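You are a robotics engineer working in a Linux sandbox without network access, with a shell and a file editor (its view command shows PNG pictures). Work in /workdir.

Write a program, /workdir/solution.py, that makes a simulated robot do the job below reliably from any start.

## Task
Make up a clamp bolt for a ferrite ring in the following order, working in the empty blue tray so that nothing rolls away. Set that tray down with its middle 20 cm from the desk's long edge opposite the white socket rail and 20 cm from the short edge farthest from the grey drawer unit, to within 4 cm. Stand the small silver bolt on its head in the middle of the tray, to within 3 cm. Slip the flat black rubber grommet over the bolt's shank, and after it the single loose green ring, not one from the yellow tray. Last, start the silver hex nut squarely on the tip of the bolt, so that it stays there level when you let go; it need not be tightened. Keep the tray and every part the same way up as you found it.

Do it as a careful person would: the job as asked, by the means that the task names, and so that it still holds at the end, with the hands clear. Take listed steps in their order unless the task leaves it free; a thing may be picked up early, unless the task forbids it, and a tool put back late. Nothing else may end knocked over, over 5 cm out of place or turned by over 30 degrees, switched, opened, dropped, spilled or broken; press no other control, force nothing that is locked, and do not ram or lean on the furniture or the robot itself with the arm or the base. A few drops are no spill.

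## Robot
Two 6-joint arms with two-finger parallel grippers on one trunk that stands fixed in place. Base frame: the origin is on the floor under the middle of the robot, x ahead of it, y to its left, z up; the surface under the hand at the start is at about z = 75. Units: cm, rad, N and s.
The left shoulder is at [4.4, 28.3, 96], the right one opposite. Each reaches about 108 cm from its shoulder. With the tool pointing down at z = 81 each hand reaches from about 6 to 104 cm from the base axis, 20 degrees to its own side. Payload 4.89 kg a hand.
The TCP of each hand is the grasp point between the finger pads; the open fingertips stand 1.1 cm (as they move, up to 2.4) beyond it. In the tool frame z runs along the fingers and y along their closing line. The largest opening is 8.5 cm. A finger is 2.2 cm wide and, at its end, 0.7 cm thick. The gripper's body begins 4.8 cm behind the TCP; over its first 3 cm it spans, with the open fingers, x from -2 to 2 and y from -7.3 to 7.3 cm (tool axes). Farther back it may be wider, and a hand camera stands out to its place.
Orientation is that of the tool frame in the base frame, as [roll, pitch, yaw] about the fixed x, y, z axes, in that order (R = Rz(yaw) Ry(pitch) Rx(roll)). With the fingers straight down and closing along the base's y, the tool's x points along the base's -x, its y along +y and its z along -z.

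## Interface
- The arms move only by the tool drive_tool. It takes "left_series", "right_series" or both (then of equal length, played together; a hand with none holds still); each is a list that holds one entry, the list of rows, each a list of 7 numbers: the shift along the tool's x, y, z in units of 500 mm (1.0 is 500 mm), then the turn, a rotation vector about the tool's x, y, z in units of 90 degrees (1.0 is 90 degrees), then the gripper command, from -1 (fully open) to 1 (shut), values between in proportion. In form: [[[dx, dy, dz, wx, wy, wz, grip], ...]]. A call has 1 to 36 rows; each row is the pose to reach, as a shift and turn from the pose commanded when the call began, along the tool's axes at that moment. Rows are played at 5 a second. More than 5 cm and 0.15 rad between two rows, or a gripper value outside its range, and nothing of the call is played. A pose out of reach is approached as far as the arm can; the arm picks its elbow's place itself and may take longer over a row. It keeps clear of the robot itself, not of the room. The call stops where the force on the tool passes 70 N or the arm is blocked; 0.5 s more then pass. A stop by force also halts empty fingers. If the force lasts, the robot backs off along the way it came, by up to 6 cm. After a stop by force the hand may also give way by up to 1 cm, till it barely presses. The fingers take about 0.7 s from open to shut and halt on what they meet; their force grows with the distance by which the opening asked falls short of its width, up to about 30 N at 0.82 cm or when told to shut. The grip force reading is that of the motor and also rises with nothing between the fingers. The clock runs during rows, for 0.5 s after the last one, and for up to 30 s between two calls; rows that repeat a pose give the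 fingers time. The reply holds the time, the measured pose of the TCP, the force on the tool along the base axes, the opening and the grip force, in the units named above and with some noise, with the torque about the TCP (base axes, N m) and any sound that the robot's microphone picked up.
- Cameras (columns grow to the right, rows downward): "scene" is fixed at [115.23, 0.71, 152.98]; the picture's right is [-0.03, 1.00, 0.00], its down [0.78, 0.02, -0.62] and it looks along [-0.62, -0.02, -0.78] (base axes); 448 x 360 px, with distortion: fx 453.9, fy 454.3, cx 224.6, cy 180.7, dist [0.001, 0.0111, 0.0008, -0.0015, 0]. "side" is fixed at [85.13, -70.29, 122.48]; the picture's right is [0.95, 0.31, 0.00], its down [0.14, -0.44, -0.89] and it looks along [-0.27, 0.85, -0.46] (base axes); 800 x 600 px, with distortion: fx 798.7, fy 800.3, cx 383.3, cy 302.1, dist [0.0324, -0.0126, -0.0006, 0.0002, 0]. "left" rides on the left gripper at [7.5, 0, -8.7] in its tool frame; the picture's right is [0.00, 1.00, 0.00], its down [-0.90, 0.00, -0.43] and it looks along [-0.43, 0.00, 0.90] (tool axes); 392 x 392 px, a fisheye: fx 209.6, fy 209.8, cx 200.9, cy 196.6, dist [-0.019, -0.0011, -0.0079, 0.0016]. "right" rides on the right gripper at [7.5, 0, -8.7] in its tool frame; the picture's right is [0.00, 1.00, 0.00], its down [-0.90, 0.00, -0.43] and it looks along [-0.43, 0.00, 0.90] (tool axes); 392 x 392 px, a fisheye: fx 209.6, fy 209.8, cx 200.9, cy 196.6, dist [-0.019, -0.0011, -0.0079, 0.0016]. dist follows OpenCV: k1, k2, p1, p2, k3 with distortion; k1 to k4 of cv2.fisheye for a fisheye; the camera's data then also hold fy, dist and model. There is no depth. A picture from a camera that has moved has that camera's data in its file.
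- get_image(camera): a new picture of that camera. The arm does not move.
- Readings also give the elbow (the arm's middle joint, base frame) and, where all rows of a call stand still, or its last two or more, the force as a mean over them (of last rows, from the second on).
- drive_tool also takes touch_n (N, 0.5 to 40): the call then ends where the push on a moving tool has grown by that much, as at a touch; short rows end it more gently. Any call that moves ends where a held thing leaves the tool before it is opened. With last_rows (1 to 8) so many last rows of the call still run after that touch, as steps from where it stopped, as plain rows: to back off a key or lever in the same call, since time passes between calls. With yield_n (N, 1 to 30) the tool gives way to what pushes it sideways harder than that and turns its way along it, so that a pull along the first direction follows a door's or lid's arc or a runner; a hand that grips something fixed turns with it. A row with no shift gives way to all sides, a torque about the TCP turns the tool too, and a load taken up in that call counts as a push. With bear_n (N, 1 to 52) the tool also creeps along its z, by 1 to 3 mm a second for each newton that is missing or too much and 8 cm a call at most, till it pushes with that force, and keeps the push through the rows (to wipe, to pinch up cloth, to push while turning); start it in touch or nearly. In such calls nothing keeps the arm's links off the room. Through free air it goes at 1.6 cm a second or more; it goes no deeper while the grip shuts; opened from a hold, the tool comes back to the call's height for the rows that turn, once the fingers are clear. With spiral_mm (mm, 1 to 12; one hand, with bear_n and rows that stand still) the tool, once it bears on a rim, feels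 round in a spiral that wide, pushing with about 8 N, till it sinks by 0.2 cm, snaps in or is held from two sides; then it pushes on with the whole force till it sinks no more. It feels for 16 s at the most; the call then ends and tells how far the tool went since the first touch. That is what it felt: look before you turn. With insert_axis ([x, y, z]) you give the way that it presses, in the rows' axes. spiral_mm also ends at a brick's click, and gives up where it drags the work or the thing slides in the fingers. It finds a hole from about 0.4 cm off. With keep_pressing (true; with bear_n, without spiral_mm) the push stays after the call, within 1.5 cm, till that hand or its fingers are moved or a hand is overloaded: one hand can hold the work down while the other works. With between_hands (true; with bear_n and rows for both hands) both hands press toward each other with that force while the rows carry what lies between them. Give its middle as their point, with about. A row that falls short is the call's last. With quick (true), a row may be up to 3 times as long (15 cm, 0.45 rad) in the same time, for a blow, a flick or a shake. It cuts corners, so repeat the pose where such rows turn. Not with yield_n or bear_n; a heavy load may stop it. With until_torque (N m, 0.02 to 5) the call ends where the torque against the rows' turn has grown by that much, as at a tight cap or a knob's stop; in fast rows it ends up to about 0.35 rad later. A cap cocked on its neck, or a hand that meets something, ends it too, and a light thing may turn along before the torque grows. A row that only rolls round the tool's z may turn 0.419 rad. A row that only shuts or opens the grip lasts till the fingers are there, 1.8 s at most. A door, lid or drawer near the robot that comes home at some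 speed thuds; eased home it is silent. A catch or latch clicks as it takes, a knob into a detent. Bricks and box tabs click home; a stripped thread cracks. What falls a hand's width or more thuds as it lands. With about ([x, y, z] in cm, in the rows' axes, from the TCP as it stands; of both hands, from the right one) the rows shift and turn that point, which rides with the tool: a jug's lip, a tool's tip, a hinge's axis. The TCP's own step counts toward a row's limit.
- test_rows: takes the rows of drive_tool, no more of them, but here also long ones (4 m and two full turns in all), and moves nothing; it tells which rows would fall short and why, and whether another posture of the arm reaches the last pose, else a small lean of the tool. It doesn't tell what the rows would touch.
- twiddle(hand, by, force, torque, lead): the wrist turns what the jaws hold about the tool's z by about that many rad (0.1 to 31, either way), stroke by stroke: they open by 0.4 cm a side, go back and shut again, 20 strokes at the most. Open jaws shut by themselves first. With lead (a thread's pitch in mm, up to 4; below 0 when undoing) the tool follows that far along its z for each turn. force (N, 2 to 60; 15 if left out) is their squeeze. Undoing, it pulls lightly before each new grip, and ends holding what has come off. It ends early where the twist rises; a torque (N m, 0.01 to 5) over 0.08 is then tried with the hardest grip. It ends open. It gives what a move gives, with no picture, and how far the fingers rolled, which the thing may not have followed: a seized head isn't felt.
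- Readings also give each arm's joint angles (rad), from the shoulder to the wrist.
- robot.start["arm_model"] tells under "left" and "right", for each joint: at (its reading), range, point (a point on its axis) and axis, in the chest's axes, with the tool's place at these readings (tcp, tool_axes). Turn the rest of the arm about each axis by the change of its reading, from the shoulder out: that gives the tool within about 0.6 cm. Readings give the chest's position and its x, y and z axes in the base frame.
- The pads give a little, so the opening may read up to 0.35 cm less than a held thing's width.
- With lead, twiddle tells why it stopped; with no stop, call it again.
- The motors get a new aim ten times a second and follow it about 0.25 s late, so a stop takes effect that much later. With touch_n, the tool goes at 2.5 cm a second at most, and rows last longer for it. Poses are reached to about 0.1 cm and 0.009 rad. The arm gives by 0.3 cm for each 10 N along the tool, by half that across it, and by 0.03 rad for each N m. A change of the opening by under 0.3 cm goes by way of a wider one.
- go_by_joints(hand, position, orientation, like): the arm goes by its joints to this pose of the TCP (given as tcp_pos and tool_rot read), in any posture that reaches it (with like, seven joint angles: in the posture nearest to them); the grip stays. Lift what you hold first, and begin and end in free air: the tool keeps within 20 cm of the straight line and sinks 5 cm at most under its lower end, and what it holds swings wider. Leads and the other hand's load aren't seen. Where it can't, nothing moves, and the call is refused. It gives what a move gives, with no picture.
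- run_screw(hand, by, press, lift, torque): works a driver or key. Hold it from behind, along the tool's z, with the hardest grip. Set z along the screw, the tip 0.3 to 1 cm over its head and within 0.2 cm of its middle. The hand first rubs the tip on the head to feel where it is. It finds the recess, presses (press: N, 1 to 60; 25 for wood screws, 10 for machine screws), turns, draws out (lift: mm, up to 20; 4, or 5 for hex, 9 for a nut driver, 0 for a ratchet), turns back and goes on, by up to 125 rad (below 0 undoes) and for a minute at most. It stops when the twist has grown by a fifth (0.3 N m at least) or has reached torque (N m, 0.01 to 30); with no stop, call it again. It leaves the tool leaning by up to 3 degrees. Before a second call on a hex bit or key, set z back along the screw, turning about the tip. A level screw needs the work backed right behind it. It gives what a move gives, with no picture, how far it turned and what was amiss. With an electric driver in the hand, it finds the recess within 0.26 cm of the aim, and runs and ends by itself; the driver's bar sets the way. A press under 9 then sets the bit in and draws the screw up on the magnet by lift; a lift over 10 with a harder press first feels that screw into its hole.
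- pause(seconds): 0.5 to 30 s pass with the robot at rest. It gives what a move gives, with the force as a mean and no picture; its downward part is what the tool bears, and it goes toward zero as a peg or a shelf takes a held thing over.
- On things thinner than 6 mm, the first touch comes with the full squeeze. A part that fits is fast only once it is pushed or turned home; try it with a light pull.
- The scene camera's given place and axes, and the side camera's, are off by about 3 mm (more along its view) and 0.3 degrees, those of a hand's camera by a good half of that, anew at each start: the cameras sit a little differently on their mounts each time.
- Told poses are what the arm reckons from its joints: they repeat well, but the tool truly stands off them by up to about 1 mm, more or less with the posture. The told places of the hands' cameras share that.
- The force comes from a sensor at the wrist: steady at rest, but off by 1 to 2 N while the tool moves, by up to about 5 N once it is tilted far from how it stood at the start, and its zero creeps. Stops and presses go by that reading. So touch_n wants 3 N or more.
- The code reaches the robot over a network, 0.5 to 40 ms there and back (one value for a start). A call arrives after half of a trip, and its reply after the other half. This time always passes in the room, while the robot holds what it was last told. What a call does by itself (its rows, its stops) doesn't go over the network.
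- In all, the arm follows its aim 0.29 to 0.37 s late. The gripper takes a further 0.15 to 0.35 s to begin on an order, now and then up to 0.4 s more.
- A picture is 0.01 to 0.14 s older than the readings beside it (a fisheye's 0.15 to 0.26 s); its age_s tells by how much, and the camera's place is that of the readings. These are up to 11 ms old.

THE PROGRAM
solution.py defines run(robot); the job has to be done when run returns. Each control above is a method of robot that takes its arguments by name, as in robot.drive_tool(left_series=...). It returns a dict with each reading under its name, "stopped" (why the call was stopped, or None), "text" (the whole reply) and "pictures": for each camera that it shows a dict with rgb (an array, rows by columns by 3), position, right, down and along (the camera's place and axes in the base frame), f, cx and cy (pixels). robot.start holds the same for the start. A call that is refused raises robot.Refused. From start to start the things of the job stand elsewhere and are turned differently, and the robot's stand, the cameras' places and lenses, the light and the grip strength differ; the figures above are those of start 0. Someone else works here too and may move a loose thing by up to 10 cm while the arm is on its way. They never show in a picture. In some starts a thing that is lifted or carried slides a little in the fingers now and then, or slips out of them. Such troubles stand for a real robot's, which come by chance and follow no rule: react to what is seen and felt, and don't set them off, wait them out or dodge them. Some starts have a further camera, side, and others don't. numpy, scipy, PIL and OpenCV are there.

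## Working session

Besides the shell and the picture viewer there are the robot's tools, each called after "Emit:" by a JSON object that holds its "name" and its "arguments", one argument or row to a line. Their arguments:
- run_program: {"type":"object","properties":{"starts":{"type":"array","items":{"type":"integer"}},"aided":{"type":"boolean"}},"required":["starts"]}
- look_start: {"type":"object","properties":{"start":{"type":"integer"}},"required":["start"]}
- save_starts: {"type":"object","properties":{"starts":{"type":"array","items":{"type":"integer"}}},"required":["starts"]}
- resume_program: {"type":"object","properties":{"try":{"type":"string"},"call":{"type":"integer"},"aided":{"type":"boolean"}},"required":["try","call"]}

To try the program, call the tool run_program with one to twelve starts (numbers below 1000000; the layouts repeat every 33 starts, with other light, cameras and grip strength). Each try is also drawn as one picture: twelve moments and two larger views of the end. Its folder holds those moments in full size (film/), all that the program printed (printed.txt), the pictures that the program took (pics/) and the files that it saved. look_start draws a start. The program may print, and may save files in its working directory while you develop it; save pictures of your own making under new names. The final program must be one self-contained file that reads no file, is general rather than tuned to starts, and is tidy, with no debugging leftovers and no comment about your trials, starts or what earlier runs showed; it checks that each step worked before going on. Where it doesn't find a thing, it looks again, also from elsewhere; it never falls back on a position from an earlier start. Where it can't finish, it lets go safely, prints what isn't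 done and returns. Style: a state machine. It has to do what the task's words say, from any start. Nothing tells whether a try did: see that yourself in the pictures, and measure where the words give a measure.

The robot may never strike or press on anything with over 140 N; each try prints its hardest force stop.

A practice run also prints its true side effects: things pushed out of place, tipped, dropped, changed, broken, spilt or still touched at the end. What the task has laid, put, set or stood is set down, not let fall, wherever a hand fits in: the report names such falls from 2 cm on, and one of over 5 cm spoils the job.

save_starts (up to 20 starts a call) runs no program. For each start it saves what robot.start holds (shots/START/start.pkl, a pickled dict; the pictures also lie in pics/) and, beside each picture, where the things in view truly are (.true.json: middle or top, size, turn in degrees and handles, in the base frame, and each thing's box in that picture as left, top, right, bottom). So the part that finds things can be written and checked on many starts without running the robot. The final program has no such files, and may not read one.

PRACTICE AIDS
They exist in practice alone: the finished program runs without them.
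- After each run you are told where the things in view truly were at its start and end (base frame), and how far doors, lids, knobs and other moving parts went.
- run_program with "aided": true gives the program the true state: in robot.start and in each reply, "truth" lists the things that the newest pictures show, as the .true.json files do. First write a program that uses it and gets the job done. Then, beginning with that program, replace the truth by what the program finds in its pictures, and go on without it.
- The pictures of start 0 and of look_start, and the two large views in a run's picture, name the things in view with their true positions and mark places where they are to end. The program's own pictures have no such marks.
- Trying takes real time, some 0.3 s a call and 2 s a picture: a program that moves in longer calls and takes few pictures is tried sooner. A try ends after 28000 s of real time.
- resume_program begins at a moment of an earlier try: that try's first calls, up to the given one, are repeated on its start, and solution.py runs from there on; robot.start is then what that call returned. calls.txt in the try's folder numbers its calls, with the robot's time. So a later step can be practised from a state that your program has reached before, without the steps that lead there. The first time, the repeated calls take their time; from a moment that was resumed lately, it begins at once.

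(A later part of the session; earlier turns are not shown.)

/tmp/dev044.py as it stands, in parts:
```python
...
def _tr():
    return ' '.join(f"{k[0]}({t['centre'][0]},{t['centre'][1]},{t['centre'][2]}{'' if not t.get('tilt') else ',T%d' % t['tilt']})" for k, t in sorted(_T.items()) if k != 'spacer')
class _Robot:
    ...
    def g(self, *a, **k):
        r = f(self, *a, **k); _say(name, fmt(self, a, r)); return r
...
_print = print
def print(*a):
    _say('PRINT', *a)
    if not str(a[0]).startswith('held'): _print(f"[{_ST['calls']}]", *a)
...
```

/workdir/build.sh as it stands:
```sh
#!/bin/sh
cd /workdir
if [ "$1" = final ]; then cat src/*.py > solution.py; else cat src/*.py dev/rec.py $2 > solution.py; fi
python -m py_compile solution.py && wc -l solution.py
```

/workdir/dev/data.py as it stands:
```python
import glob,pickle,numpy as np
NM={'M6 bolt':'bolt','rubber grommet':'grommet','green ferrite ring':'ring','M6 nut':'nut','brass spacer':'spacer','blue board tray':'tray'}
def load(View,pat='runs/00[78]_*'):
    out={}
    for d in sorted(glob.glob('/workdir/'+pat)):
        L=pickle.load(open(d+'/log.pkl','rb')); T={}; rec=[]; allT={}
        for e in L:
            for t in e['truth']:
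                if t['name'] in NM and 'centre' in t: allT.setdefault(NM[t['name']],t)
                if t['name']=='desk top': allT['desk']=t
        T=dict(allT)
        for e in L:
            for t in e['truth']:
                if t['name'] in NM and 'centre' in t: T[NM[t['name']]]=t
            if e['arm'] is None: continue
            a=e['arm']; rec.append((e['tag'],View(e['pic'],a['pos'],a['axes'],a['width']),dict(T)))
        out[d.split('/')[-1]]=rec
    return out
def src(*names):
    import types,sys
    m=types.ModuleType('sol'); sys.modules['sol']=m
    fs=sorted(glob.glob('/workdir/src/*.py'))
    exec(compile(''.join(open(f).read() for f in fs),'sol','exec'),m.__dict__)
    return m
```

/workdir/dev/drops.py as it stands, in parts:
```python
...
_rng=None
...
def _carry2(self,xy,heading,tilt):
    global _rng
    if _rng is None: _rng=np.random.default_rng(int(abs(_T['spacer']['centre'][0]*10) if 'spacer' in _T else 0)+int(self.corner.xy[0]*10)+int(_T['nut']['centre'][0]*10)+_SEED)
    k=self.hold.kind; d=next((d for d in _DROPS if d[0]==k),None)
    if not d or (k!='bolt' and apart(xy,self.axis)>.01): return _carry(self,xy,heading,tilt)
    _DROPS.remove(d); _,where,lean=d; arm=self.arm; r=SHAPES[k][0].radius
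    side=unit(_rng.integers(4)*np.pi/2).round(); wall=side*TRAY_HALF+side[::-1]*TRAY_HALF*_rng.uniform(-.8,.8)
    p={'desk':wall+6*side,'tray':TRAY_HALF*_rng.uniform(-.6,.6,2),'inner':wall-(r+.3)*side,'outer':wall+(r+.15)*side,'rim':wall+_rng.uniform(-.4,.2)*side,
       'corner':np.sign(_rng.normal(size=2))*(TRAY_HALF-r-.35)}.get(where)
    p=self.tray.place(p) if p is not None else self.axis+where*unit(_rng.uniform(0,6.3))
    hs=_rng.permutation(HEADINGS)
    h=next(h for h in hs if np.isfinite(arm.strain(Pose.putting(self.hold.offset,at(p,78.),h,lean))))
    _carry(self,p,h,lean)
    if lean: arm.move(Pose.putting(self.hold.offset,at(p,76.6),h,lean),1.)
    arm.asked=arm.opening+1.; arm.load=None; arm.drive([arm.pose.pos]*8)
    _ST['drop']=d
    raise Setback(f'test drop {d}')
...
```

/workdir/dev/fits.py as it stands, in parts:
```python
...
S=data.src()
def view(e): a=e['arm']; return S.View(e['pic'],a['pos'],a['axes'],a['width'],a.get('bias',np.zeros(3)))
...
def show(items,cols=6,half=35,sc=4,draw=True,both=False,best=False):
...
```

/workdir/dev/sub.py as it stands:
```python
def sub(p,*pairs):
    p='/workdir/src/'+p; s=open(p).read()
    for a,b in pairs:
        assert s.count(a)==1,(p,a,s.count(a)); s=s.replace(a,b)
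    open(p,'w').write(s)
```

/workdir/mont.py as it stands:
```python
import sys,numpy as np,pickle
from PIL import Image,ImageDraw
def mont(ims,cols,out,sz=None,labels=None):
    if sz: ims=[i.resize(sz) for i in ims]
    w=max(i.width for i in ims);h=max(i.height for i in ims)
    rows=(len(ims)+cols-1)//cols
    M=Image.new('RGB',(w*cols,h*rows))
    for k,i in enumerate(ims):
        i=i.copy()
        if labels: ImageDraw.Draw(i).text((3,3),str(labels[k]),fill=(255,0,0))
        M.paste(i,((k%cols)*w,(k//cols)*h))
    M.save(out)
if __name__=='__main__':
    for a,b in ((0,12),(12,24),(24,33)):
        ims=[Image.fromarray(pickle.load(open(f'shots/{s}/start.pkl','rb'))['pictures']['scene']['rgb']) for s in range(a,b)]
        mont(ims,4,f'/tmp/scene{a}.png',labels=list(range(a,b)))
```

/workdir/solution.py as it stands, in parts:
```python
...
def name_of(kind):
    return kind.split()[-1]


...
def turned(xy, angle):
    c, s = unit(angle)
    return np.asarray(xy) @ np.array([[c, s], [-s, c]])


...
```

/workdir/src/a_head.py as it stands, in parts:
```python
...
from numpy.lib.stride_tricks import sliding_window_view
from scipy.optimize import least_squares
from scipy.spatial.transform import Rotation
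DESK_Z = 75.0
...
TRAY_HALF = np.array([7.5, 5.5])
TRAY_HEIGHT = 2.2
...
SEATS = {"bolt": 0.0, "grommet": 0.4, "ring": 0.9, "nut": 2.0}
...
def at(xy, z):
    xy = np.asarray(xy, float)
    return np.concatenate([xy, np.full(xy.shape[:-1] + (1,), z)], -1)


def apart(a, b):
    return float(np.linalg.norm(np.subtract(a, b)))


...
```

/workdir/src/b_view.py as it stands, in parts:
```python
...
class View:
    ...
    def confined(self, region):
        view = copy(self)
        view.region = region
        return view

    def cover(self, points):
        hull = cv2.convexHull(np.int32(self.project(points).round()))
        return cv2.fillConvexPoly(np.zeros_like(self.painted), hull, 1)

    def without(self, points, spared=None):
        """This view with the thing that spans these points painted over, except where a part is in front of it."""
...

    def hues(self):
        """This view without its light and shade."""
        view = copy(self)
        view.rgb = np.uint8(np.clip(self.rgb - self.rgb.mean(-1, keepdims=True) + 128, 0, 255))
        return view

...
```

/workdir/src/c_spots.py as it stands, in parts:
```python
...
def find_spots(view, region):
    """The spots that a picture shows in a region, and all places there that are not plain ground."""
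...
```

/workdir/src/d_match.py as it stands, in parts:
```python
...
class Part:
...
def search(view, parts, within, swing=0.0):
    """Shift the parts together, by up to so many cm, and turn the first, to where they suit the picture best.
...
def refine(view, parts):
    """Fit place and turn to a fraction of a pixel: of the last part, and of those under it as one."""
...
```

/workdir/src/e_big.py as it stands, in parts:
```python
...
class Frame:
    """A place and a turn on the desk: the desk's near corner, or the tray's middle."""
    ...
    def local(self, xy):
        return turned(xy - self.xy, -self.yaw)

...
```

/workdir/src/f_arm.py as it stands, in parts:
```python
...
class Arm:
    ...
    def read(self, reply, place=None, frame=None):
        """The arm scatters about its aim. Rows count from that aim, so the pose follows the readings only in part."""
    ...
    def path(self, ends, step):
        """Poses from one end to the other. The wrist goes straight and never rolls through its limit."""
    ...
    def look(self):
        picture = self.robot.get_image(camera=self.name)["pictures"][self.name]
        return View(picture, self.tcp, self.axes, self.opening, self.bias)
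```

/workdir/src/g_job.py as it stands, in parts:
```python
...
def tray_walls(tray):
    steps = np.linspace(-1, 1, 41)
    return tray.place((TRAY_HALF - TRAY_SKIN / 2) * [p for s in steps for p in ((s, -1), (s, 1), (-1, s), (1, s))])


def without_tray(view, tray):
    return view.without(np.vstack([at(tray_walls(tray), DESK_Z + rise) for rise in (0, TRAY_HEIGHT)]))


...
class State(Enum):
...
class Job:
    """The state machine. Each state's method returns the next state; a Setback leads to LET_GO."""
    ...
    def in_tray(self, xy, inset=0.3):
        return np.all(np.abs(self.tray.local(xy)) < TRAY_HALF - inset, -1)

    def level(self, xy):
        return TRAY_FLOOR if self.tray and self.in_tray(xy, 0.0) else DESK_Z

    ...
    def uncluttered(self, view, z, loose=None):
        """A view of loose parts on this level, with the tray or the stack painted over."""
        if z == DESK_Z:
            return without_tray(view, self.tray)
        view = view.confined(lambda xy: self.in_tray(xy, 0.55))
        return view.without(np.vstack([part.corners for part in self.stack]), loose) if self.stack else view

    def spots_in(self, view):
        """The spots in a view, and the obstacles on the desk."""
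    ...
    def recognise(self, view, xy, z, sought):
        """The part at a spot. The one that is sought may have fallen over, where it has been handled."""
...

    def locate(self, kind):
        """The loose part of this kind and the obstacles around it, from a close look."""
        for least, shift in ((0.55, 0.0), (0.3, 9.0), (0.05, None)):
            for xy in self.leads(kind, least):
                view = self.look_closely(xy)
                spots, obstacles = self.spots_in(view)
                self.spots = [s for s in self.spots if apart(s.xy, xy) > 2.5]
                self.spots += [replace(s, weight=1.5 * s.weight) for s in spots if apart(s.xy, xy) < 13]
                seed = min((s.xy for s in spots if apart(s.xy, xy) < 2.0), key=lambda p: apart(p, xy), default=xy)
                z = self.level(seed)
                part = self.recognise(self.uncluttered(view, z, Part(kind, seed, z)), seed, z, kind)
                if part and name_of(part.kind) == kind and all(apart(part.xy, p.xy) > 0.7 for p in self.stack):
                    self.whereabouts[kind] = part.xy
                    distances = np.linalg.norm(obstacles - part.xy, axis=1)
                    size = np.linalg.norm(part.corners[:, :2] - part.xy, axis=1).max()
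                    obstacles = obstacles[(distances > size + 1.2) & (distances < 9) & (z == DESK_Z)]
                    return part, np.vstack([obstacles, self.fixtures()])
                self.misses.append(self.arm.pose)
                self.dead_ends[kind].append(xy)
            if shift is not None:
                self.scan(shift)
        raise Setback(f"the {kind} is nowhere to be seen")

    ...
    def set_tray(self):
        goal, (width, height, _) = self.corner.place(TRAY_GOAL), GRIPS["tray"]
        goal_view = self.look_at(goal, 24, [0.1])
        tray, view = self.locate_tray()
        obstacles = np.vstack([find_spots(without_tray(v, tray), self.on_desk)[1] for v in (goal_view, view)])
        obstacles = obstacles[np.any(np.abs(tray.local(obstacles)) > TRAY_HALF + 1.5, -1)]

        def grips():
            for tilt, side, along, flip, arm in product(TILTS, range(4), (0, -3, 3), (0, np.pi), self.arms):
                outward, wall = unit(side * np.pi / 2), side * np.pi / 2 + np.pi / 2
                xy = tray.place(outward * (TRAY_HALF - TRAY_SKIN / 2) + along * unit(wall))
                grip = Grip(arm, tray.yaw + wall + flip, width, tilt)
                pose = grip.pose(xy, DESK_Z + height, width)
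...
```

```bash
cd /workdir; export OMP_NUM_THREADS=1 OPENBLAS_NUM_THREADS=1; cat > /tmp/t3.py <<'E'
import sys,glob; sys.path.insert(0,'/workdir/dev')
from fits import *
from copy import copy
from scipy.ndimage import distance_transform_edt
from collections import Counter
def within(v,points):
    w=copy(v); idx=distance_transform_edt(1-v.cover(points),return_distances=False,return_indices=True); w.rgb=np.ascontiguousarray(v.rgb[tuple(idx)]); return w
items=pickle.load(open('/tmp/wall.pkl','rb'))
C=Counter()
for run,i,k,e,tr in items:
    T=e['T'][k]; t=np.array(T['centre'][:2])
    if k!='bolt' and 20<T['tilt']<160: continue
    J=S.Job.__new__(S.Job); J.tray=S.Frame(*tr); J.stack=[]; J.mishaps=[]
    v=view(e); out=[]
    kind='fallen bolt' if k=='bolt' and T['tilt']>20 else k
    for mode in ('old','conf','w1.2','w1.6'):
        u=v if mode=='old' else J.uncluttered(v,S.TRAY_FLOOR)
        if mode[0]=='w': u=within(u,np.vstack([S.at(S.tray_walls(J.tray),S.TRAY_FLOOR+h) for h in (0,float(mode[1:]))]))
        if 'measure' in e['tag']:
            p=S.refine(u,S.search(u,[S.Part(kind,t+.15,S.TRAY_FLOOR)],0.7))[0]
        else:
            sp=S.find_spots(v,J.in_tray)[0]
            seed=min((s.xy for s in sp if S.apart(s.xy,t)<2),key=lambda p:S.apart(p,t),default=t)
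            p=J.recognise(u,seed,S.TRAY_FLOOR,k)
        r='none' if not p else 'ok' if p.kind==kind and S.apart(p.xy,t)<.55 else 'BAD'
        C[mode,k,r]+=1; out.append(r+('' if not p else f'{p.match:.2f}'))
    if not all(o[:2]=='ok' for o in out): print(run,i,kind,e['tag'][-7:],(S.TRAY_HALF-np.abs(J.tray.local(t))).round(1),out)
for mode in ('old','conf','w1.2','w1.6'): print(mode,{r:sum(n for (m,k,q),n in C.items() if m==mode and q==r) for r in ('ok','none','BAD')})
E
time python /tmp/t3.py
```

```text
043_start2 35 nut look_at [1.5 3.7] ['none', 'none', 'ok0.72', 'ok0.72']
059_start699 3 fallen bolt look_at [2.4 1.9] ['none', 'ok0.81', 'ok0.81', 'ok0.82']
059_start699 28 fallen bolt look_at [2.4 1.9] ['BAD0.75', 'ok0.80', 'ok0.81', 'ok0.80']
059_start699 32 fallen bolt look_at [2.4 1.9] ['none', 'ok0.75', 'ok0.75', 'ok0.76']
059_start699 34 fallen bolt look_at [2.4 1.9] ['none', 'none', 'none', 'none']
059_start699 74 fallen bolt look_at [2.1 2.1] ['ok0.77', 'ok0.77', 'none', 'ok0.78']
060_start699 3 fallen bolt look_at [2.4 1.9] ['none', 'ok0.81', 'ok0.85', 'ok0.85']
060_start699 18 fallen bolt look_at [4.2 1.7] ['none', 'none', 'ok0.82', 'ok0.83']
060_start699 53 fallen bolt look_at [4.2 1.7] ['none', 'none', 'ok0.83', 'ok0.84']
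060_start699 63 fallen bolt measure [4.2 1.7] ['BAD0.81', 'BAD0.90', 'ok0.96', 'ok0.96']
old {'ok': 68, 'none': 7, 'BAD': 2}
conf {'ok': 72, 'none': 4, 'BAD': 1}
w1.2 {'ok': 75, 'none': 2, 'BAD': 0}
w1.6 {'ok': 76, 'none': 1, 'BAD': 0}
real	1m38.163s
user	1m37.661s
sys	0m0.420s
```

```bash
cd /workdir; export OMP_NUM_THREADS=1 OPENBLAS_NUM_THREADS=1; cp /tmp/src_058/b_view.py /tmp/src_058/d_match.py src/; python - <<'E'
import sys; sys.path.insert(0,'dev')
from sub import sub
sub('a_head.py',('''from scipy.optimize''','''from scipy.ndimage import distance_transform_edt
from scipy.optimize'''))
sub('b_view.py',
('''    def hues(self):
''','''    def only(self, points):
        """This view with the thing that spans these points drawn out over all that is around it."""
        view = copy(self)
        nearest = distance_transform_edt(1 - self.cover(points), return_distances=False, return_indices=True)
        view.rgb = np.ascontiguousarray(self.rgb[tuple(nearest)])
        return view

    def hues(self):
'''))
sub('g_job.py',
('''        view = view.confined(lambda xy: self.in_tray(xy, 0.55))
''','''        if loose:  # the rim's sharp edge would pass for the side of a part
            view = view.only(tray_outline(self.tray, 1.8))
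'''),
('''def without_tray(view, tray):
    return view.without(np.vstack([at(tray_walls(tray), DESK_Z + rise) for rise in (0, TRAY_HEIGHT)]))
''','''def tray_outline(tray, height=TRAY_HEIGHT):
    return np.vstack([at(tray_walls(tray), DESK_Z + rise) for rise in (0, height)])
'''),
('''            return without_tray(view, self.tray)
''','''            return view.without(tray_outline(self.tray))
'''),
('''find_spots(without_tray(v, tray), self.on_desk)''','''find_spots(v.without(tray_outline(tray)), self.on_desk)'''))
E
awk 'length>120' src/*.py
sed -i "s/('old','conf','w1.2','w1.6')/('new',)/g; s/J.uncluttered(v,S.TRAY_FLOOR)/J.uncluttered(v,S.TRAY_FLOOR,S.Part(k,t,75.2))/" /tmp/t3.py; time python /tmp/t3.py
```

```text
043_start2 35 nut look_at [1.5 3.7] ['none']
059_start699 34 fallen bolt look_at [2.4 1.9] ['none']
new {'ok': 75, 'none': 2, 'BAD': 0}
real	0m26.617s
user	0m26.259s
sys	0m0.208s
```

```bash
cd /workdir; python - <<'E'
s=open('dev/drops.py').read()
s=s.replace("'corner':np.sign(_rng.normal(size=2))*(TRAY_HALF-r-.35)}","'corner':np.sign(_rng.normal(size=2))*(TRAY_HALF-r-.35),'corner2':np.sign(_rng.normal(size=2))*(TRAY_HALF-r-.2-_rng.permutation([1.0,.3]))}")
s+='''
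_SEED=1
_DROPS=[]; _PLANS=[[('bolt','corner2',0)],[('grommet','corner2',0),('ring','corner2',0)],[('nut','corner2',0)]]
_qd=Job.find_desk
def _qd2(self):
    r=_qd(self); _DROPS.extend(_PLANS[{76.2:2,82.7:1,70.9:0}[_T['tray']['centre'][0]]]); return r
Job.find_desk=_qd2
_sw=Job.sweep_corner
def _sw2(self):
    _print('sweep',_tr()); r=_sw(self); self.arm.look(); _print('after',_tr()); return r
Job.sweep_corner=_sw2
def _END(j,r):
    if not _DROPS and _ST.get('k',9)<len(j.stack): return State.DONE
    if _ST.get('left')!=len(_DROPS): _ST['left']=len(_DROPS); _ST['since']=_ST['calls']
    if _ST['calls']>_ST['since']+(170 if _DROPS else 110): return State.GIVE_UP
    if _DROPS: _ST['k']=list(SEATS).index(_DROPS[0][0])
    return r
Job.TRIES=22
'''
open('dev/x81.py','w').write(s)
E
./build.sh dev dev/x81.py; ls runs | grep -E '^03[01]'
```

```text
1613 solution.py
030_start0
030_start12
030_start6
031_start0
031_start12
031_start6
```

Emit:
{"name": "run_program", "arguments": {
  "starts": [0,6,12],
  "aided": true
}}

```text
start 0: the program ran to its end; ended at 1040 s after 419 calls; force stops 0; side effects: nut tipped; picture: runs/061_start0/film.png
truly, at the start (base frame, cm): blue board tray middle [76.2, 15.3, 76.1], turned -121.0 degrees; desk top top [120.2, 21.2, 75.0], turned -135.0 degrees; M6 bolt middle [85.6, 3.4, 76.0], turned 61.0 degrees; blue board tray top [76.2, 15.3, 75.2], turned -121.0 degrees; rubber grommet middle [68.4, 4.8, 75.2], turned -36.0 degrees; green ferrite ring middle [82.4, -0.3, 75.5], turned -39.0 degrees; M6 nut middle [84.6, -18.5, 75.2], turned 61.0 degrees; green plug middle [83.6, -35.4, 75.3], turned -98.0 degrees; brass spacer middle [84.8, -8.6, 75.5], turned -135.0 degrees; transformer wire middle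 [85.6, -39.5, 75.3]; transformer wire middle [85.9, -39.5, 75.3]; driver dust cap middle [88.3, -37.3, 75.8], turned -43.0 degrees; gate transformer board middle [83.8, -44.4, 76.4], turned 40.0 degrees; driver board middle [90.8, -35.0, 76.0], turned 47.0 degrees; power bridge board middle [95.4, -40.6, 77.8], turned 45.0 degrees
truly, at the end (base frame, cm): blue board tray middle [63.3, -6.9, 76.1], turned 170.0 degrees; desk top top [120.2, 21.2, 75.0], turned -135.0 degrees; M6 bolt middle [63.2, -7.1, 76.2], turned -18.0 degrees; blue board tray top [63.3, -6.9, 75.2], turned 170.0 degrees; rubber grommet middle [63.2, -7.1, 75.9], turned 0.0 degrees; green ferrite ring middle [63.2, -7.0, 76.6], turned -39.0 degrees; M6 nut middle [68.8, -3.2, 75.7], turned -159.0 degrees
truly, parts that move: bench supply voltage knob turns from 0 (shut) to 270 (open) degrees: 0 at the start, 0 to 0 on the way, 0 at the end; bench supply current limit knob turns from 0 (shut) to 270 (open) degrees: 135 at the start, 135 to 135 on the way, 135 at the end; bench supply power button slides from 0 (shut) to 2 (open) mm: -0 at the start, -0 to -0 on the way, -0 at the end; kit tester function knob turns from 0 (shut) to 270 (open) degrees: 0 at the start, 0 to 0 on the way, 0 at the end; pulse rate knob turns from 0 (shut) to 270 (open) degrees: 0 at the start, 0 to 0 on the way, 0 at the end; yellow-ringed fibre plug's bayonet sleeve turns from 90 (shut) to 0 (open) degrees: 0 at the start, 0 to 0 on the way, 0 at the end; kit tester power button slides from 0 (shut) to 2 (open) mm: -0 at the start, -0 to -0 on the way, -0 at the end
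[207] START_NUT: test drop ('nut', 'corner2', 0)
   lies [-4.7 -4.8] 75.7 tilt 90 START_NUT 3
[306] START_NUT: the nut is nowhere to be seen
[408] START_NUT: the nut is nowhere to be seen
[419] Not done: nut
b(63.2,-7.1,76.2) g(63.2,-7.1,75.9) n(68.8,-3.2,75.7,T90) r(63.2,-7.0,76.6) t(63.3,-6.9,76.1) calls 419 pics 138 cpu 80

start 6: the program ran to its end; ended at 1028 s after 400 calls; force stops 0; side effects: none; picture: runs/061_start6/film.png
truly, at the start (base frame, cm): blue board tray middle [82.7, 27.3, 76.1], turned -107.0 degrees; desk top top [123.7, 24.8, 75.0], turned -135.0 degrees; M6 bolt middle [89.4, -15.5, 76.0], turned 82.0 degrees; blue board tray top [82.7, 27.3, 75.2], turned -107.0 degrees; rubber grommet middle [92.7, 11.1, 75.2], turned -79.0 degrees; green ferrite ring middle [88.7, -24.2, 75.5], turned -84.0 degrees; M6 nut middle [95.4, -17.4, 75.2], turned 47.0 degrees; green plug middle [87.1, -31.9, 75.3], turned -98.0 degrees; gate transformer board middle [87.4, -40.8, 76.4], turned 40.0 degrees; blue plug middle [86.8, -45.3, 76.0], turned -131.0 degrees; transformer wire middle [89.1, -36.0, 75.3]; transformer wire middle [89.4, -35.9, 75.3]; driver dust cap middle [91.8, -33.8, 75.8], turned -43.0 degrees; pulse rate knob middle [90.0, -46.3, 76.2], turned to 0.0 degrees (shut 0.0, open 270.0); driver board middle [94.4, -31.5, 76.0], turned 47.0 degrees; pulse width knob middle [91.1, -47.5, 76.2], turned to 0.0 degrees (shut 0.0, open 270.0)
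truly, at the end (base frame, cm): blue board tray middle [66.9, -3.1, 76.1], turned -177.0 degrees; desk top top [123.7, 24.8, 75.0], turned -135.0 degrees; M6 bolt middle [66.6, -3.2, 76.2], turned 89.0 degrees; blue board tray top [66.9, -3.1, 75.2], turned -177.0 degrees; rubber grommet middle [66.6, -3.2, 75.9], turned 108.0 degrees; green ferrite ring middle [66.6, -3.2, 76.6], turned -90.0 degrees; M6 nut middle [95.4, -17.4, 75.2], turned 47.0 degrees
truly, parts that move: pulse rate knob turns from 0 (shut) to 270 (open) degrees: 0 at the start, 0 to 0 on the way, 0 at the end; pulse width knob turns from 0 (shut) to 270 (open) degrees: 0 at the start, 0 to 0 on the way, 0 at the end; bench supply voltage knob turns from 0 (shut) to 270 (open) degrees: 0 at the start, 0 to 0 on the way, 0 at the end; bench supply current limit knob turns from 0 (shut) to 270 (open) degrees: 135 at the start, 135 to 135 on the way, 135 at the end; bench supply power button slides from 0 (shut) to 2 (open) mm: -0 at the start, -0 to -0 on the way, -0 at the end; kit tester function knob turns from 0 (shut) to 270 (open) degrees: 0 at the start, 0 to 0 on the way, 0 at the end
[76] ADD_GROMMET: the grommet is no longer where it was
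[154] ADD_GROMMET: test drop ('grommet', 'corner2', 0)
   lies [-5.5 -4.5] 75.5 tilt 0 ADD_GROMMET 1
sweep b(66.7,-2.9,76.2) g(61.5,-7.8,75.5) n(95.4,-17.4,75.2) r(88.7,-24.2,75.5) t(66.8,-3.0,76.1)
after b(66.7,-2.9,76.2) g(64.3,-7.6,75.5) n(95.4,-17.4,75.2) r(88.7,-24.2,75.5) t(66.9,-3.0,76.1)
[296] ADD_RING: test drop ('ring', 'corner2', 0)
   lies [-5.9  3.3] 75.7 tilt 0 ADD_RING 2
sweep b(66.7,-3.0,76.2) g(66.6,-2.9,75.9) n(95.4,-17.4,75.2) r(61.0,-0.1,75.7) t(66.9,-3.0,76.1)
[317] SWEEP_CORNER: the finger did not get down behind the ring
sweep b(66.7,-3.0,76.2) g(66.6,-2.9,75.9) n(95.4,-17.4,75.2) r(61.0,-0.6,75.7) t(66.9,-3.0,76.1)
after b(66.7,-3.1,76.2) g(66.7,-3.1,75.9) n(95.4,-17.4,75.2) r(61.1,-3.8,75.7) t(66.9,-3.1,76.1)
b(66.6,-3.2,76.2) g(66.6,-3.2,75.9) n(95.4,-17.4,75.2) r(66.6,-3.2,76.6) t(66.9,-3.1,76.1) calls 400 pics 78 cpu 38

start 12: the program ran to its end; ended at 520 s after 224 calls; force stops 0; side effects: none; picture: runs/061_start12/film.png
truly, at the start (base frame, cm): blue board tray middle [70.9, 21.4, 76.1], turned 161.0 degrees; desk top top [113.1, 21.2, 75.0], turned -135.0 degrees; M6 bolt middle [81.0, 9.1, 76.0], turned -59.0 degrees; blue board tray top [70.9, 21.4, 75.2], turned 161.0 degrees; rubber grommet middle [89.7, -11.5, 75.2], turned -88.0 degrees; green ferrite ring middle [75.3, 8.1, 75.5], turned 139.0 degrees; M6 nut middle [75.6, -20.4, 75.2], turned 137.0 degrees; green plug middle [76.5, -35.4, 75.3], turned -98.0 degrees; transformer wire middle [78.5, -39.5, 75.3]; transformer wire middle [78.8, -39.5, 75.3]; gate transformer board middle [76.8, -44.4, 76.4], turned 40.0 degrees; driver board middle [83.8, -35.0, 76.0], turned 47.0 degrees; blue plug middle [76.2, -48.8, 76.0], turned -131.0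 degrees; brass spacer middle [81.3, -4.9, 75.5], turned -135.0 degrees; 4A gate lead plug middle [88.0, -31.8, 75.3], turned -155.0 degrees; power bridge board middle [88.3, -40.6, 77.8], turned 45.0 degrees
truly, at the end (base frame, cm): blue board tray middle [56.8, -6.8, 76.1], turned 141.0 degrees; desk top top [113.1, 21.2, 75.0], turned -135.0 degrees; M6 bolt middle [61.8, -4.7, 76.2], turned -109.0 degrees; blue board tray top [56.8, -6.8, 75.2], turned 141.0 degrees; rubber grommet middle [89.7, -11.5, 75.2], turned -88.0 degrees; green ferrite ring middle [75.3, 8.1, 75.5], turned 139.0 degrees; M6 nut middle [75.6, -20.4, 75.2], turned 137.0 degrees; blue plug middle [76.2, -48.8, 76.0], turned -131.0 degrees; gate transformer board middle [76.8, -44.4, 76.4], turned 40.0 degrees; green plug middle [76.5, -35.4, 75.3], turned -98.0 degrees; transformer wire middle [78.5, -39.5, 75.3]; transformer wire middle [78.8, -39.5, 75.3]; red pulse box middle [82.5, -49.2, 76.1], turned 45.0 degrees; feedback sense lead middle [82.7, -53.0, 75.5]; overcurrent sense lead middle [82.8, -52.6, 75.5]
truly, parts that move: bench supply voltage knob turns from 0 (shut) to 270 (open) degrees: 0 at the start, 0 to 0 on the way, 0 at the end; bench supply current limit knob turns from 0 (shut) to 270 (open) degrees: 135 at the start, 135 to 135 on the way, 135 at the end; kit tester function knob turns from 0 (shut) to 270 (open) degrees: 0 at the start, 0 to 0 on the way, 0 at the end; bench supply power button slides from 0 (shut) to 2 (open) mm: -0 at the start, -0 to -0 on the way, -0 at the end; yellow-ringed fibre plug's bayonet sleeve turns from 90 (shut) to 0 (open) degrees: 0 at the start, 0 to 0 on the way, 0 at the end; pulse rate knob turns from 0 (shut) to 270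 (open) degrees: 0 at the start, 0 to 0 on the way, 0 at the end
[68] STAND_BOLT: test drop ('bolt', 'corner2', 0)
   lies [-5.8 -4.7] 76.2 tilt 0 STAND_BOLT 0
sweep b(64.3,-6.8,76.2) g(89.7,-11.5,75.2) n(75.6,-20.4,75.2) r(75.3,8.1,75.5) t(56.9,-6.8,76.1)
[81] SWEEP_CORNER: the finger did not get down behind the bolt
sweep b(64.2,-6.7,76.2) g(89.7,-11.5,75.2) n(75.6,-20.4,75.2) r(75.3,8.1,75.5) t(56.9,-6.8,76.1)
[98] SWEEP_CORNER: the finger did not get down behind the bolt
sweep b(64.2,-6.7,76.2) g(89.7,-11.5,75.2) n(75.6,-20.4,75.2) r(75.3,8.1,75.5) t(56.9,-6.8,76.1)
[112] SWEEP_CORNER: the finger did not get down behind the bolt
sweep b(64.0,-6.5,76.2) g(89.7,-11.5,75.2) n(75.6,-20.4,75.2) r(75.3,8.1,75.5) t(56.9,-6.8,76.1)
[124] SWEEP_CORNER: the finger did not get down behind the bolt
sweep b(63.8,-6.4,76.2) g(89.7,-11.5,75.2) n(75.6,-20.4,75.2) r(75.3,8.1,75.5) t(56.9,-6.8,76.1)
[137] SWEEP_CORNER: the finger did not get down behind the bolt
sweep b(63.6,-6.2,76.2) g(89.7,-11.5,75.2) n(75.6,-20.4,75.2) r(75.3,8.1,75.5) t(56.9,-6.8,76.1)
after b(61.8,-4.7,76.2) g(89.7,-11.5,75.2) n(75.6,-20.4,75.2) r(75.3,8.1,75.5) t(56.8,-6.8,76.1)
[218] STAND_BOLT: the fingers closed on 1.49 cm, not on the fallen bolt
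[224] Not done: bolt, grommet, ring, nut
b(61.8,-4.7,76.2) g(89.7,-11.5,75.2) n(75.6,-20.4,75.2) r(75.3,8.1,75.5) t(56.8,-6.8,76.1) calls 224 pics 68 cpu 36
```

```bash
cd /workdir; export OMP_NUM_THREADS=1 OPENBLAS_NUM_THREADS=1; cut -c1-130 runs/061_start12/trace.txt | awk -F'[][ ]' '$2>=138' | head -70; python - <<'E'
import sys; sys.path.insert(0,'dev')
from fits import *
L=pickle.load(open('/workdir/runs/061_start12/log.pkl','rb'))
idx=[i for i,e in enumerate(L) if e['call']>150 and e['fits'] and any(S.apart(g[0]['xy'],(61.8,-4.7))<3 for g in e['fits'])]
print(idx)
show([('061_start12',idx[:5])],cols=5,half=50,sc=3,both=True,best=True)
E
```

```text
[139 325s] let_go () -> INSPECT b(63.6,-6.2,76.2) g(89.7,-11.5,75.2) n(75.6,-20.4,75.2) r(75.3,8.1,75.5) t(56.9,-6.8,76.1)
[142 329s] inspect () -> STAND_BOLT b(63.6,-6.2,76.2) g(89.7,-11.5,75.2) n(75.6,-20.4,75.2) r(75.3,8.1,75.5) t(56.9,-6.8,76.1)
[144 332s]   #38 locate/look_closely/look_at bolt(63.78,-6.30) m0.88
[144 332s]   #38 locate/look_closely/look_at fallen bolt(64.45,-6.55) m0.72
[144 332s] locate ('bolt',) bolt [63.78 -6.3 ] m0.77
[144 332s] stand_bolt () -> SWEEP_CORNER b(63.6,-6.2,76.2) g(89.7,-11.5,75.2) n(75.6,-20.4,75.2) r(75.3,8.1,75.5) t(56.9,-6.8,76.1
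[146 335s]   #39 locate/look_closely/look_at bolt(63.78,-6.27) m0.92
[146 335s]   #39 locate/look_closely/look_at fallen bolt(64.47,-6.46) m0.77
[146 335s] locate ('bolt',) bolt [63.78 -6.27] m0.83
[150 351s] lower left None at [65.3  -8.23 79.03] F[0.0, 0.1, 1.3] h-2.25 t-0.00
[152 358s] lower left None at [65.31 -8.25 77.8 ] F[0.7, 0.0, 1.6] h-2.25 t-0.00
[159 370s] inspect () -> STAND_BOLT b(61.8,-4.7,76.2) g(89.7,-11.5,75.2) n(75.6,-20.4,75.2) r(75.3,8.1,75.5) t(56.8,-6.8,76.1)
[161 378s]   #42 locate/look_closely/look_at fallen bolt(63.88,-4.85) m0.61
[163 385s]   #43 locate/look_closely/look_at spacer(60.15,-2.26) m0.45
[163 385s]   #43 locate/look_closely/look_at fallen bolt(60.91,-2.39) m0.22
[168 398s]   #45 locate/look_closely/look_at spacer(59.15,-15.43) m0.36
[168 398s]   #45 locate/look_closely/look_at fallen bolt(59.72,-15.31) m0.88
[170 401s]   #46 locate/look_closely/look_at spacer(65.56,-7.56) m0.37
[170 401s]   #46 locate/look_closely/look_at fallen bolt(65.29,-8.12) m0.70
[172 404s]   #47 locate/look_closely/look_at bolt(95.41,-20.66) m0.57
[172 404s]   #47 locate/look_closely/look_at nut(93.64,-20.83) m0.54
[174 408s]   #48 locate/look_closely/look_at fallen bolt(56.67,2.79) m0.57
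[204 468s] scan (0.0,)
[206 475s]   #63 locate/look_closely/look_at spacer(62.83,-3.35) m0.35
[208 479s]   #64 locate/look_closely/look_at bolt(75.39,-20.32) m0.83
[208 479s]   #64 locate/look_closely/look_at nut(75.42,-20.30) m0.93
[210 484s]   #65 locate/look_closely/look_at spacer(66.02,-7.60) m0.88
[210 484s]   #65 locate/look_closely/look_at fallen bolt(65.72,-7.93) m0.82
[210 484s] locate ('bolt',) fallen bolt [65.72 -7.93] m0.72
[213 489s]   #66 stand_bolt/pick/measure fallen bolt(65.59,-8.27) m0.90
[215 497s] lower right 0.01 at [66.32 -8.74 77.35] F[-1.1, 0.7, 1.0] h2.49 t-0.00
[218 506s] close False w1.49 gf0.1
[218 506s] PRINT STAND_BOLT: the fingers closed on 1.49 cm, not on the fallen bolt
[220 511s] let_go () -> INSPECT b(61.8,-4.7,76.2) g(89.7,-11.5,75.2) n(75.6,-20.4,75.2) r(75.3,8.1,75.5) t(56.8,-6.8,76.1)
[223 514s] inspect () -> STAND_BOLT b(61.8,-4.7,76.2) g(89.7,-11.5,75.2) n(75.6,-20.4,75.2) r(75.3,8.1,75.5) t(56.8,-6.8,76.1)
[224 520s] PRINT Not done: bolt, grommet, ring, nut
[42, 43, 63]
```

View /tmp/v.png

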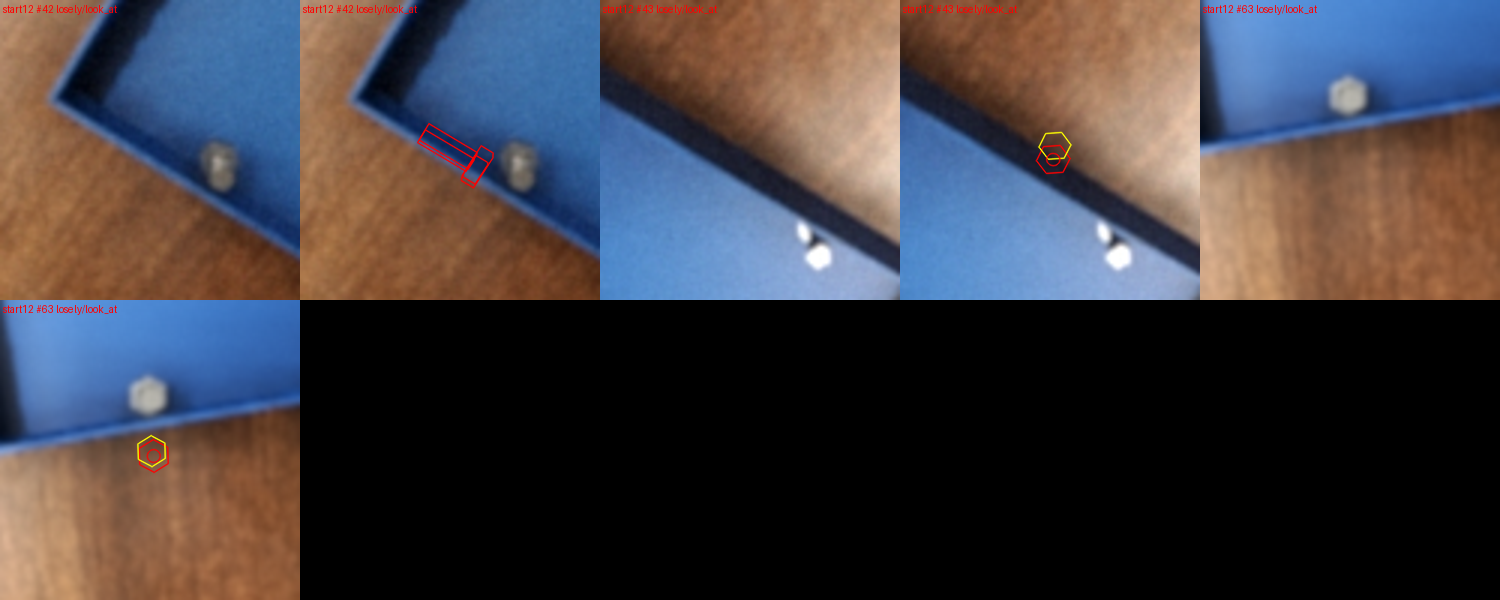

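```bash
cd /workdir; export OMP_NUM_THREADS=1 OPENBLAS_NUM_THREADS=1; python - <<'E'
import sys; sys.path.insert(0,'dev')
from sub import sub
sub('g_job.py',
('''    def locate(self, kind):
''','''    def part_near(self, view, spots, xy, kind):
        """The loose part of this kind at the spot nearest to a place, or at the place itself; else None.
        In the tray the nearest spot may only be a bit of the wall."""
        seeds = sorted((s.xy for s in spots if apart(s.xy, xy) < 2.0), key=lambda seed: apart(seed, xy))[:1]
        for seed in [*seeds, xy] if self.in_tray(xy) or not seeds else seeds:
            z = self.level(seed)
            part = self.recognise(self.uncluttered(view, z, Part(kind, seed, z)), seed, z, kind)
            if part and name_of(part.kind) == kind and all(apart(part.xy, p.xy) > 0.7 for p in self.stack):
                return part
        return None

    def locate(self, kind):
'''),
('''                seed = min((s.xy for s in spots if apart(s.xy, xy) < 2.0), key=lambda p: apart(p, xy), default=xy)
                z = self.level(seed)
                part = self.recognise(self.uncluttered(view, z, Part(kind, seed, z)), seed, z, kind)
                if part and name_of(part.kind) == kind and all(apart(part.xy, p.xy) > 0.7 for p in self.stack):
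''','''                part = self.part_near(view, spots, xy, kind)
                if part:
'''),
('''(distances < 9) & (z == DESK_Z)]''','''(distances < 9) & (part.z == DESK_Z)]'''))
E
awk 'length>120' src/*.py; python - <<'E'
import sys; sys.path.insert(0,'dev')
from fits import *
L=pickle.load(open('/workdir/runs/061_start12/log.pkl','rb'))
J=S.Job.__new__(S.Job); J.tray=S.Frame(np.array([56.8,-6.8]),np.radians(141)); J.stack=[]; J.mishaps=[]
J.corner=S.Frame(np.array([113.1,21.2])-S.turned(S.DESK_SIZE/2,-np.pi/4),-np.pi/4)
for i in (42,43,63):
    v=view(L[i]); print(i,J.part_near(v,J.spots_in(v)[0],np.array([62.0,-4.8]),'bolt'))
E
./build.sh final; cp solution.py /tmp/solution_062.py; rm -rf /tmp/src_062; cp -r src /tmp/src_062; python -m pyflakes solution.py 2>&1 | head; diff /tmp/solution_058.py solution.py
```

```text
42 Part(kind='fallen bolt', xy=array([62.30427221, -3.69535771]), z=75.2, yaw=np.float64(7.237706660327859), match=0.7426399481877771)
43 None
63 Part(kind='bolt', xy=array([61.67519247, -4.55429958]), z=75.2, yaw=np.float64(0.7558608277632884), match=0.862260538827512)
1488 solution.py
python3.13: No module named pyflakes
14a15
> from scipy.ndimage import distance_transform_edt
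160a162,168
>     def only(self, points):
>         """This view with the thing that spans these points drawn out over all that is around it."""
>         view = copy(self)
>         nearest = distance_transform_edt(1 - self.cover(points), return_distances=False, return_indices=True)
>         view.rgb = np.ascontiguousarray(self.rgb[tuple(nearest)])
>         return view
> 
873,874c881,882
< def without_tray(view, tray):
<     return view.without(np.vstack([at(tray_walls(tray), DESK_Z + rise) for rise in (0, TRAY_HEIGHT)]))
---
> def tray_outline(tray, height=TRAY_HEIGHT):
>     return np.vstack([at(tray_walls(tray), DESK_Z + rise) for rise in (0, height)])
894a903
>     SWEEP_CORNER = auto()
939a949
>             State.SWEEP_CORNER: self.sweep_corner,
1028c1038,1040
<             return without_tray(view, self.tray)
---
>             return view.without(tray_outline(self.tray))
>         if loose:  # the rim's sharp edge would pass for the side of a part
>             view = view.only(tray_outline(self.tray, 1.8))
1075a1088,1098
>     def part_near(self, view, spots, xy, kind):
>         """The loose part of this kind at the spot nearest to a place, or at the place itself; else None.
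>         In the tray the nearest spot may only be a bit of the wall."""
>         seeds = sorted((s.xy for s in spots if apart(s.xy, xy) < 2.0), key=lambda seed: apart(seed, xy))[:1]
>         for seed in [*seeds, xy] if self.in_tray(xy) or not seeds else seeds:
>             z = self.level(seed)
>             part = self.recognise(self.uncluttered(view, z, Part(kind, seed, z)), seed, z, kind)
>             if part and name_of(part.kind) == kind and all(apart(part.xy, p.xy) > 0.7 for p in self.stack):
>                 return part
>         return None
> 
1084,1087c1107,1108
<                 seed = min((s.xy for s in spots if apart(s.xy, xy) < 2.0), key=lambda p: apart(p, xy), default=xy)
<                 z = self.level(seed)
<                 part = self.recognise(self.uncluttered(view, z, Part(kind, seed, z)), seed, z, kind)
<                 if part and name_of(part.kind) == kind and all(apart(part.xy, p.xy) > 0.7 for p in self.stack):
---
>                 part = self.part_near(view, spots, xy, kind)
>                 if part:
1091c1112
<                     obstacles = obstacles[(distances > size + 1.2) & (distances < 9) & (z == DESK_Z)]
---
>                     obstacles = obstacles[(distances > size + 1.2) & (distances < 9) & (part.z == DESK_Z)]
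1152c1173
<     def any_grip(self, part, obstacles):
---
>     def any_grip(self, part, obstacles, needed=True):
1158c1179,1180
<             ways += {(s, width) for s, (heading, width) in product(square, ways) if abs(wrap(s - heading)) < 0.55}
---
>             ways += {(s, width) for s, (heading, width) in product(square, ways)
>                      if abs(wrap(s - heading)) < (0.55 if width < 2 else 1.05)}
1161c1183
<         return self.easiest(
---
>         return self.easiest((
1164c1186,1191
<             for g in grips if g.room(part.xy, fixtures) > 0.1)
---
>             for g in grips if g.room(part.xy, fixtures) > 0.1), needed)
> 
>     def cornered(self, part, obstacles):
>         """Whether a part lies so deep in a corner of the tray that the fingers can't get around it."""
>         in_corner = self.in_tray(part.xy, 0.0) and np.all(np.abs(self.tray.local(part.xy)) > TRAY_HALF - 3.4)
>         return in_corner and not self.any_grip(part, obstacles, needed=False)
1287c1314
<         obstacles = np.vstack([find_spots(without_tray(v, tray), self.on_desk)[1] for v in (goal_view, view)])
---
>         obstacles = np.vstack([find_spots(v.without(tray_outline(tray)), self.on_desk)[1] for v in (goal_view, view)])
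1330a1358,1359
>         if self.cornered(bolt, obstacles):
>             return State.SWEEP_CORNER
1346a1376,1377
>         if self.cornered(part, obstacles):
>             return State.SWEEP_CORNER
1378a1410,1431
>         return State.INSPECT
> 
>     def sweep_corner(self):
>         """Push the next part out of a corner of the tray: the fingers slide down astride a wall, and open."""
>         part, _ = self.locate(list(SEATS)[len(self.stack)])
>         local, gaps = self.tray.local(part.xy), TRAY_HALF - np.abs(self.tray.local(part.corners[:, :2])).max(0)
>         across = gaps == gaps.max()  # the tray's axis along which there is more room behind the part
>         along_wall = np.minimum(np.abs(local), TRAY_HALF - TRAY_SKIN - FINGER_HALF - 0.3)
>         xy = self.tray.place(np.sign(local) * np.where(across, TRAY_HALF - TRAY_SKIN / 2, along_wall))
>         inward = turned(-np.sign(local) * across, self.tray.yaw)
>         poses = [Pose.gripping(xy, TRAY_FLOOR + 0.15, np.arctan2(*inward * [way, -way]), 0.0, 0.0) for way in (1, -1)]
>         arm, pose = self.easiest((0, arm, [p], (arm, p)) for p, arm in product(poses, self.arms))
>         self.use(arm)
>         arm.travel(pose.shifted(z=HOVER), 1.6)
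>         for opening, rise in ((1.6, 1.2), (TRAY_SKIN + 0.15, 0.0)):
>             arm.drive([arm.pose.pos] * 6, openings=[opening] * 6)
>             if arm.lower(pose.pos[2] + rise, 0.0) is not None:
>                 raise Setback(f"the finger did not get down behind the {part.kind}")
>         openings = np.repeat(np.linspace(arm.asked, 3.5, 10), 2)
>         arm.drive([pose.shifted(0.3 * opening * inward).pos for opening in openings], openings=openings)
>         self.whereabouts[name_of(part.kind)] = part.xy + (3.6 - gaps.max()) * inward
>         self.leave()
```

```bash
cd /workdir; export OMP_NUM_THREADS=1 OPENBLAS_NUM_THREADS=1; python - <<'E'
import sys; sys.path.insert(0,'dev')
from sub import sub
sub('g_job.py',
('''            if part and name_of(part.kind) == kind and all(apart(part.xy, p.xy) > 0.7 for p in self.stack):
                return part
''','''            if (part and name_of(part.kind) == kind and self.level(part.xy) == z
                    and all(apart(part.xy, p.xy) > 0.7 for p in self.stack)):
                return part
'''))
E
awk 'length>120' src/*.py; ./build.sh final; cp solution.py /tmp/solution_062.py; rm -rf /tmp/src_062; cp -r src /tmp/src_062; grep -n "without_tray\|_print\|truth\|open(" solution.py
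```

```text
1489 solution.py
```

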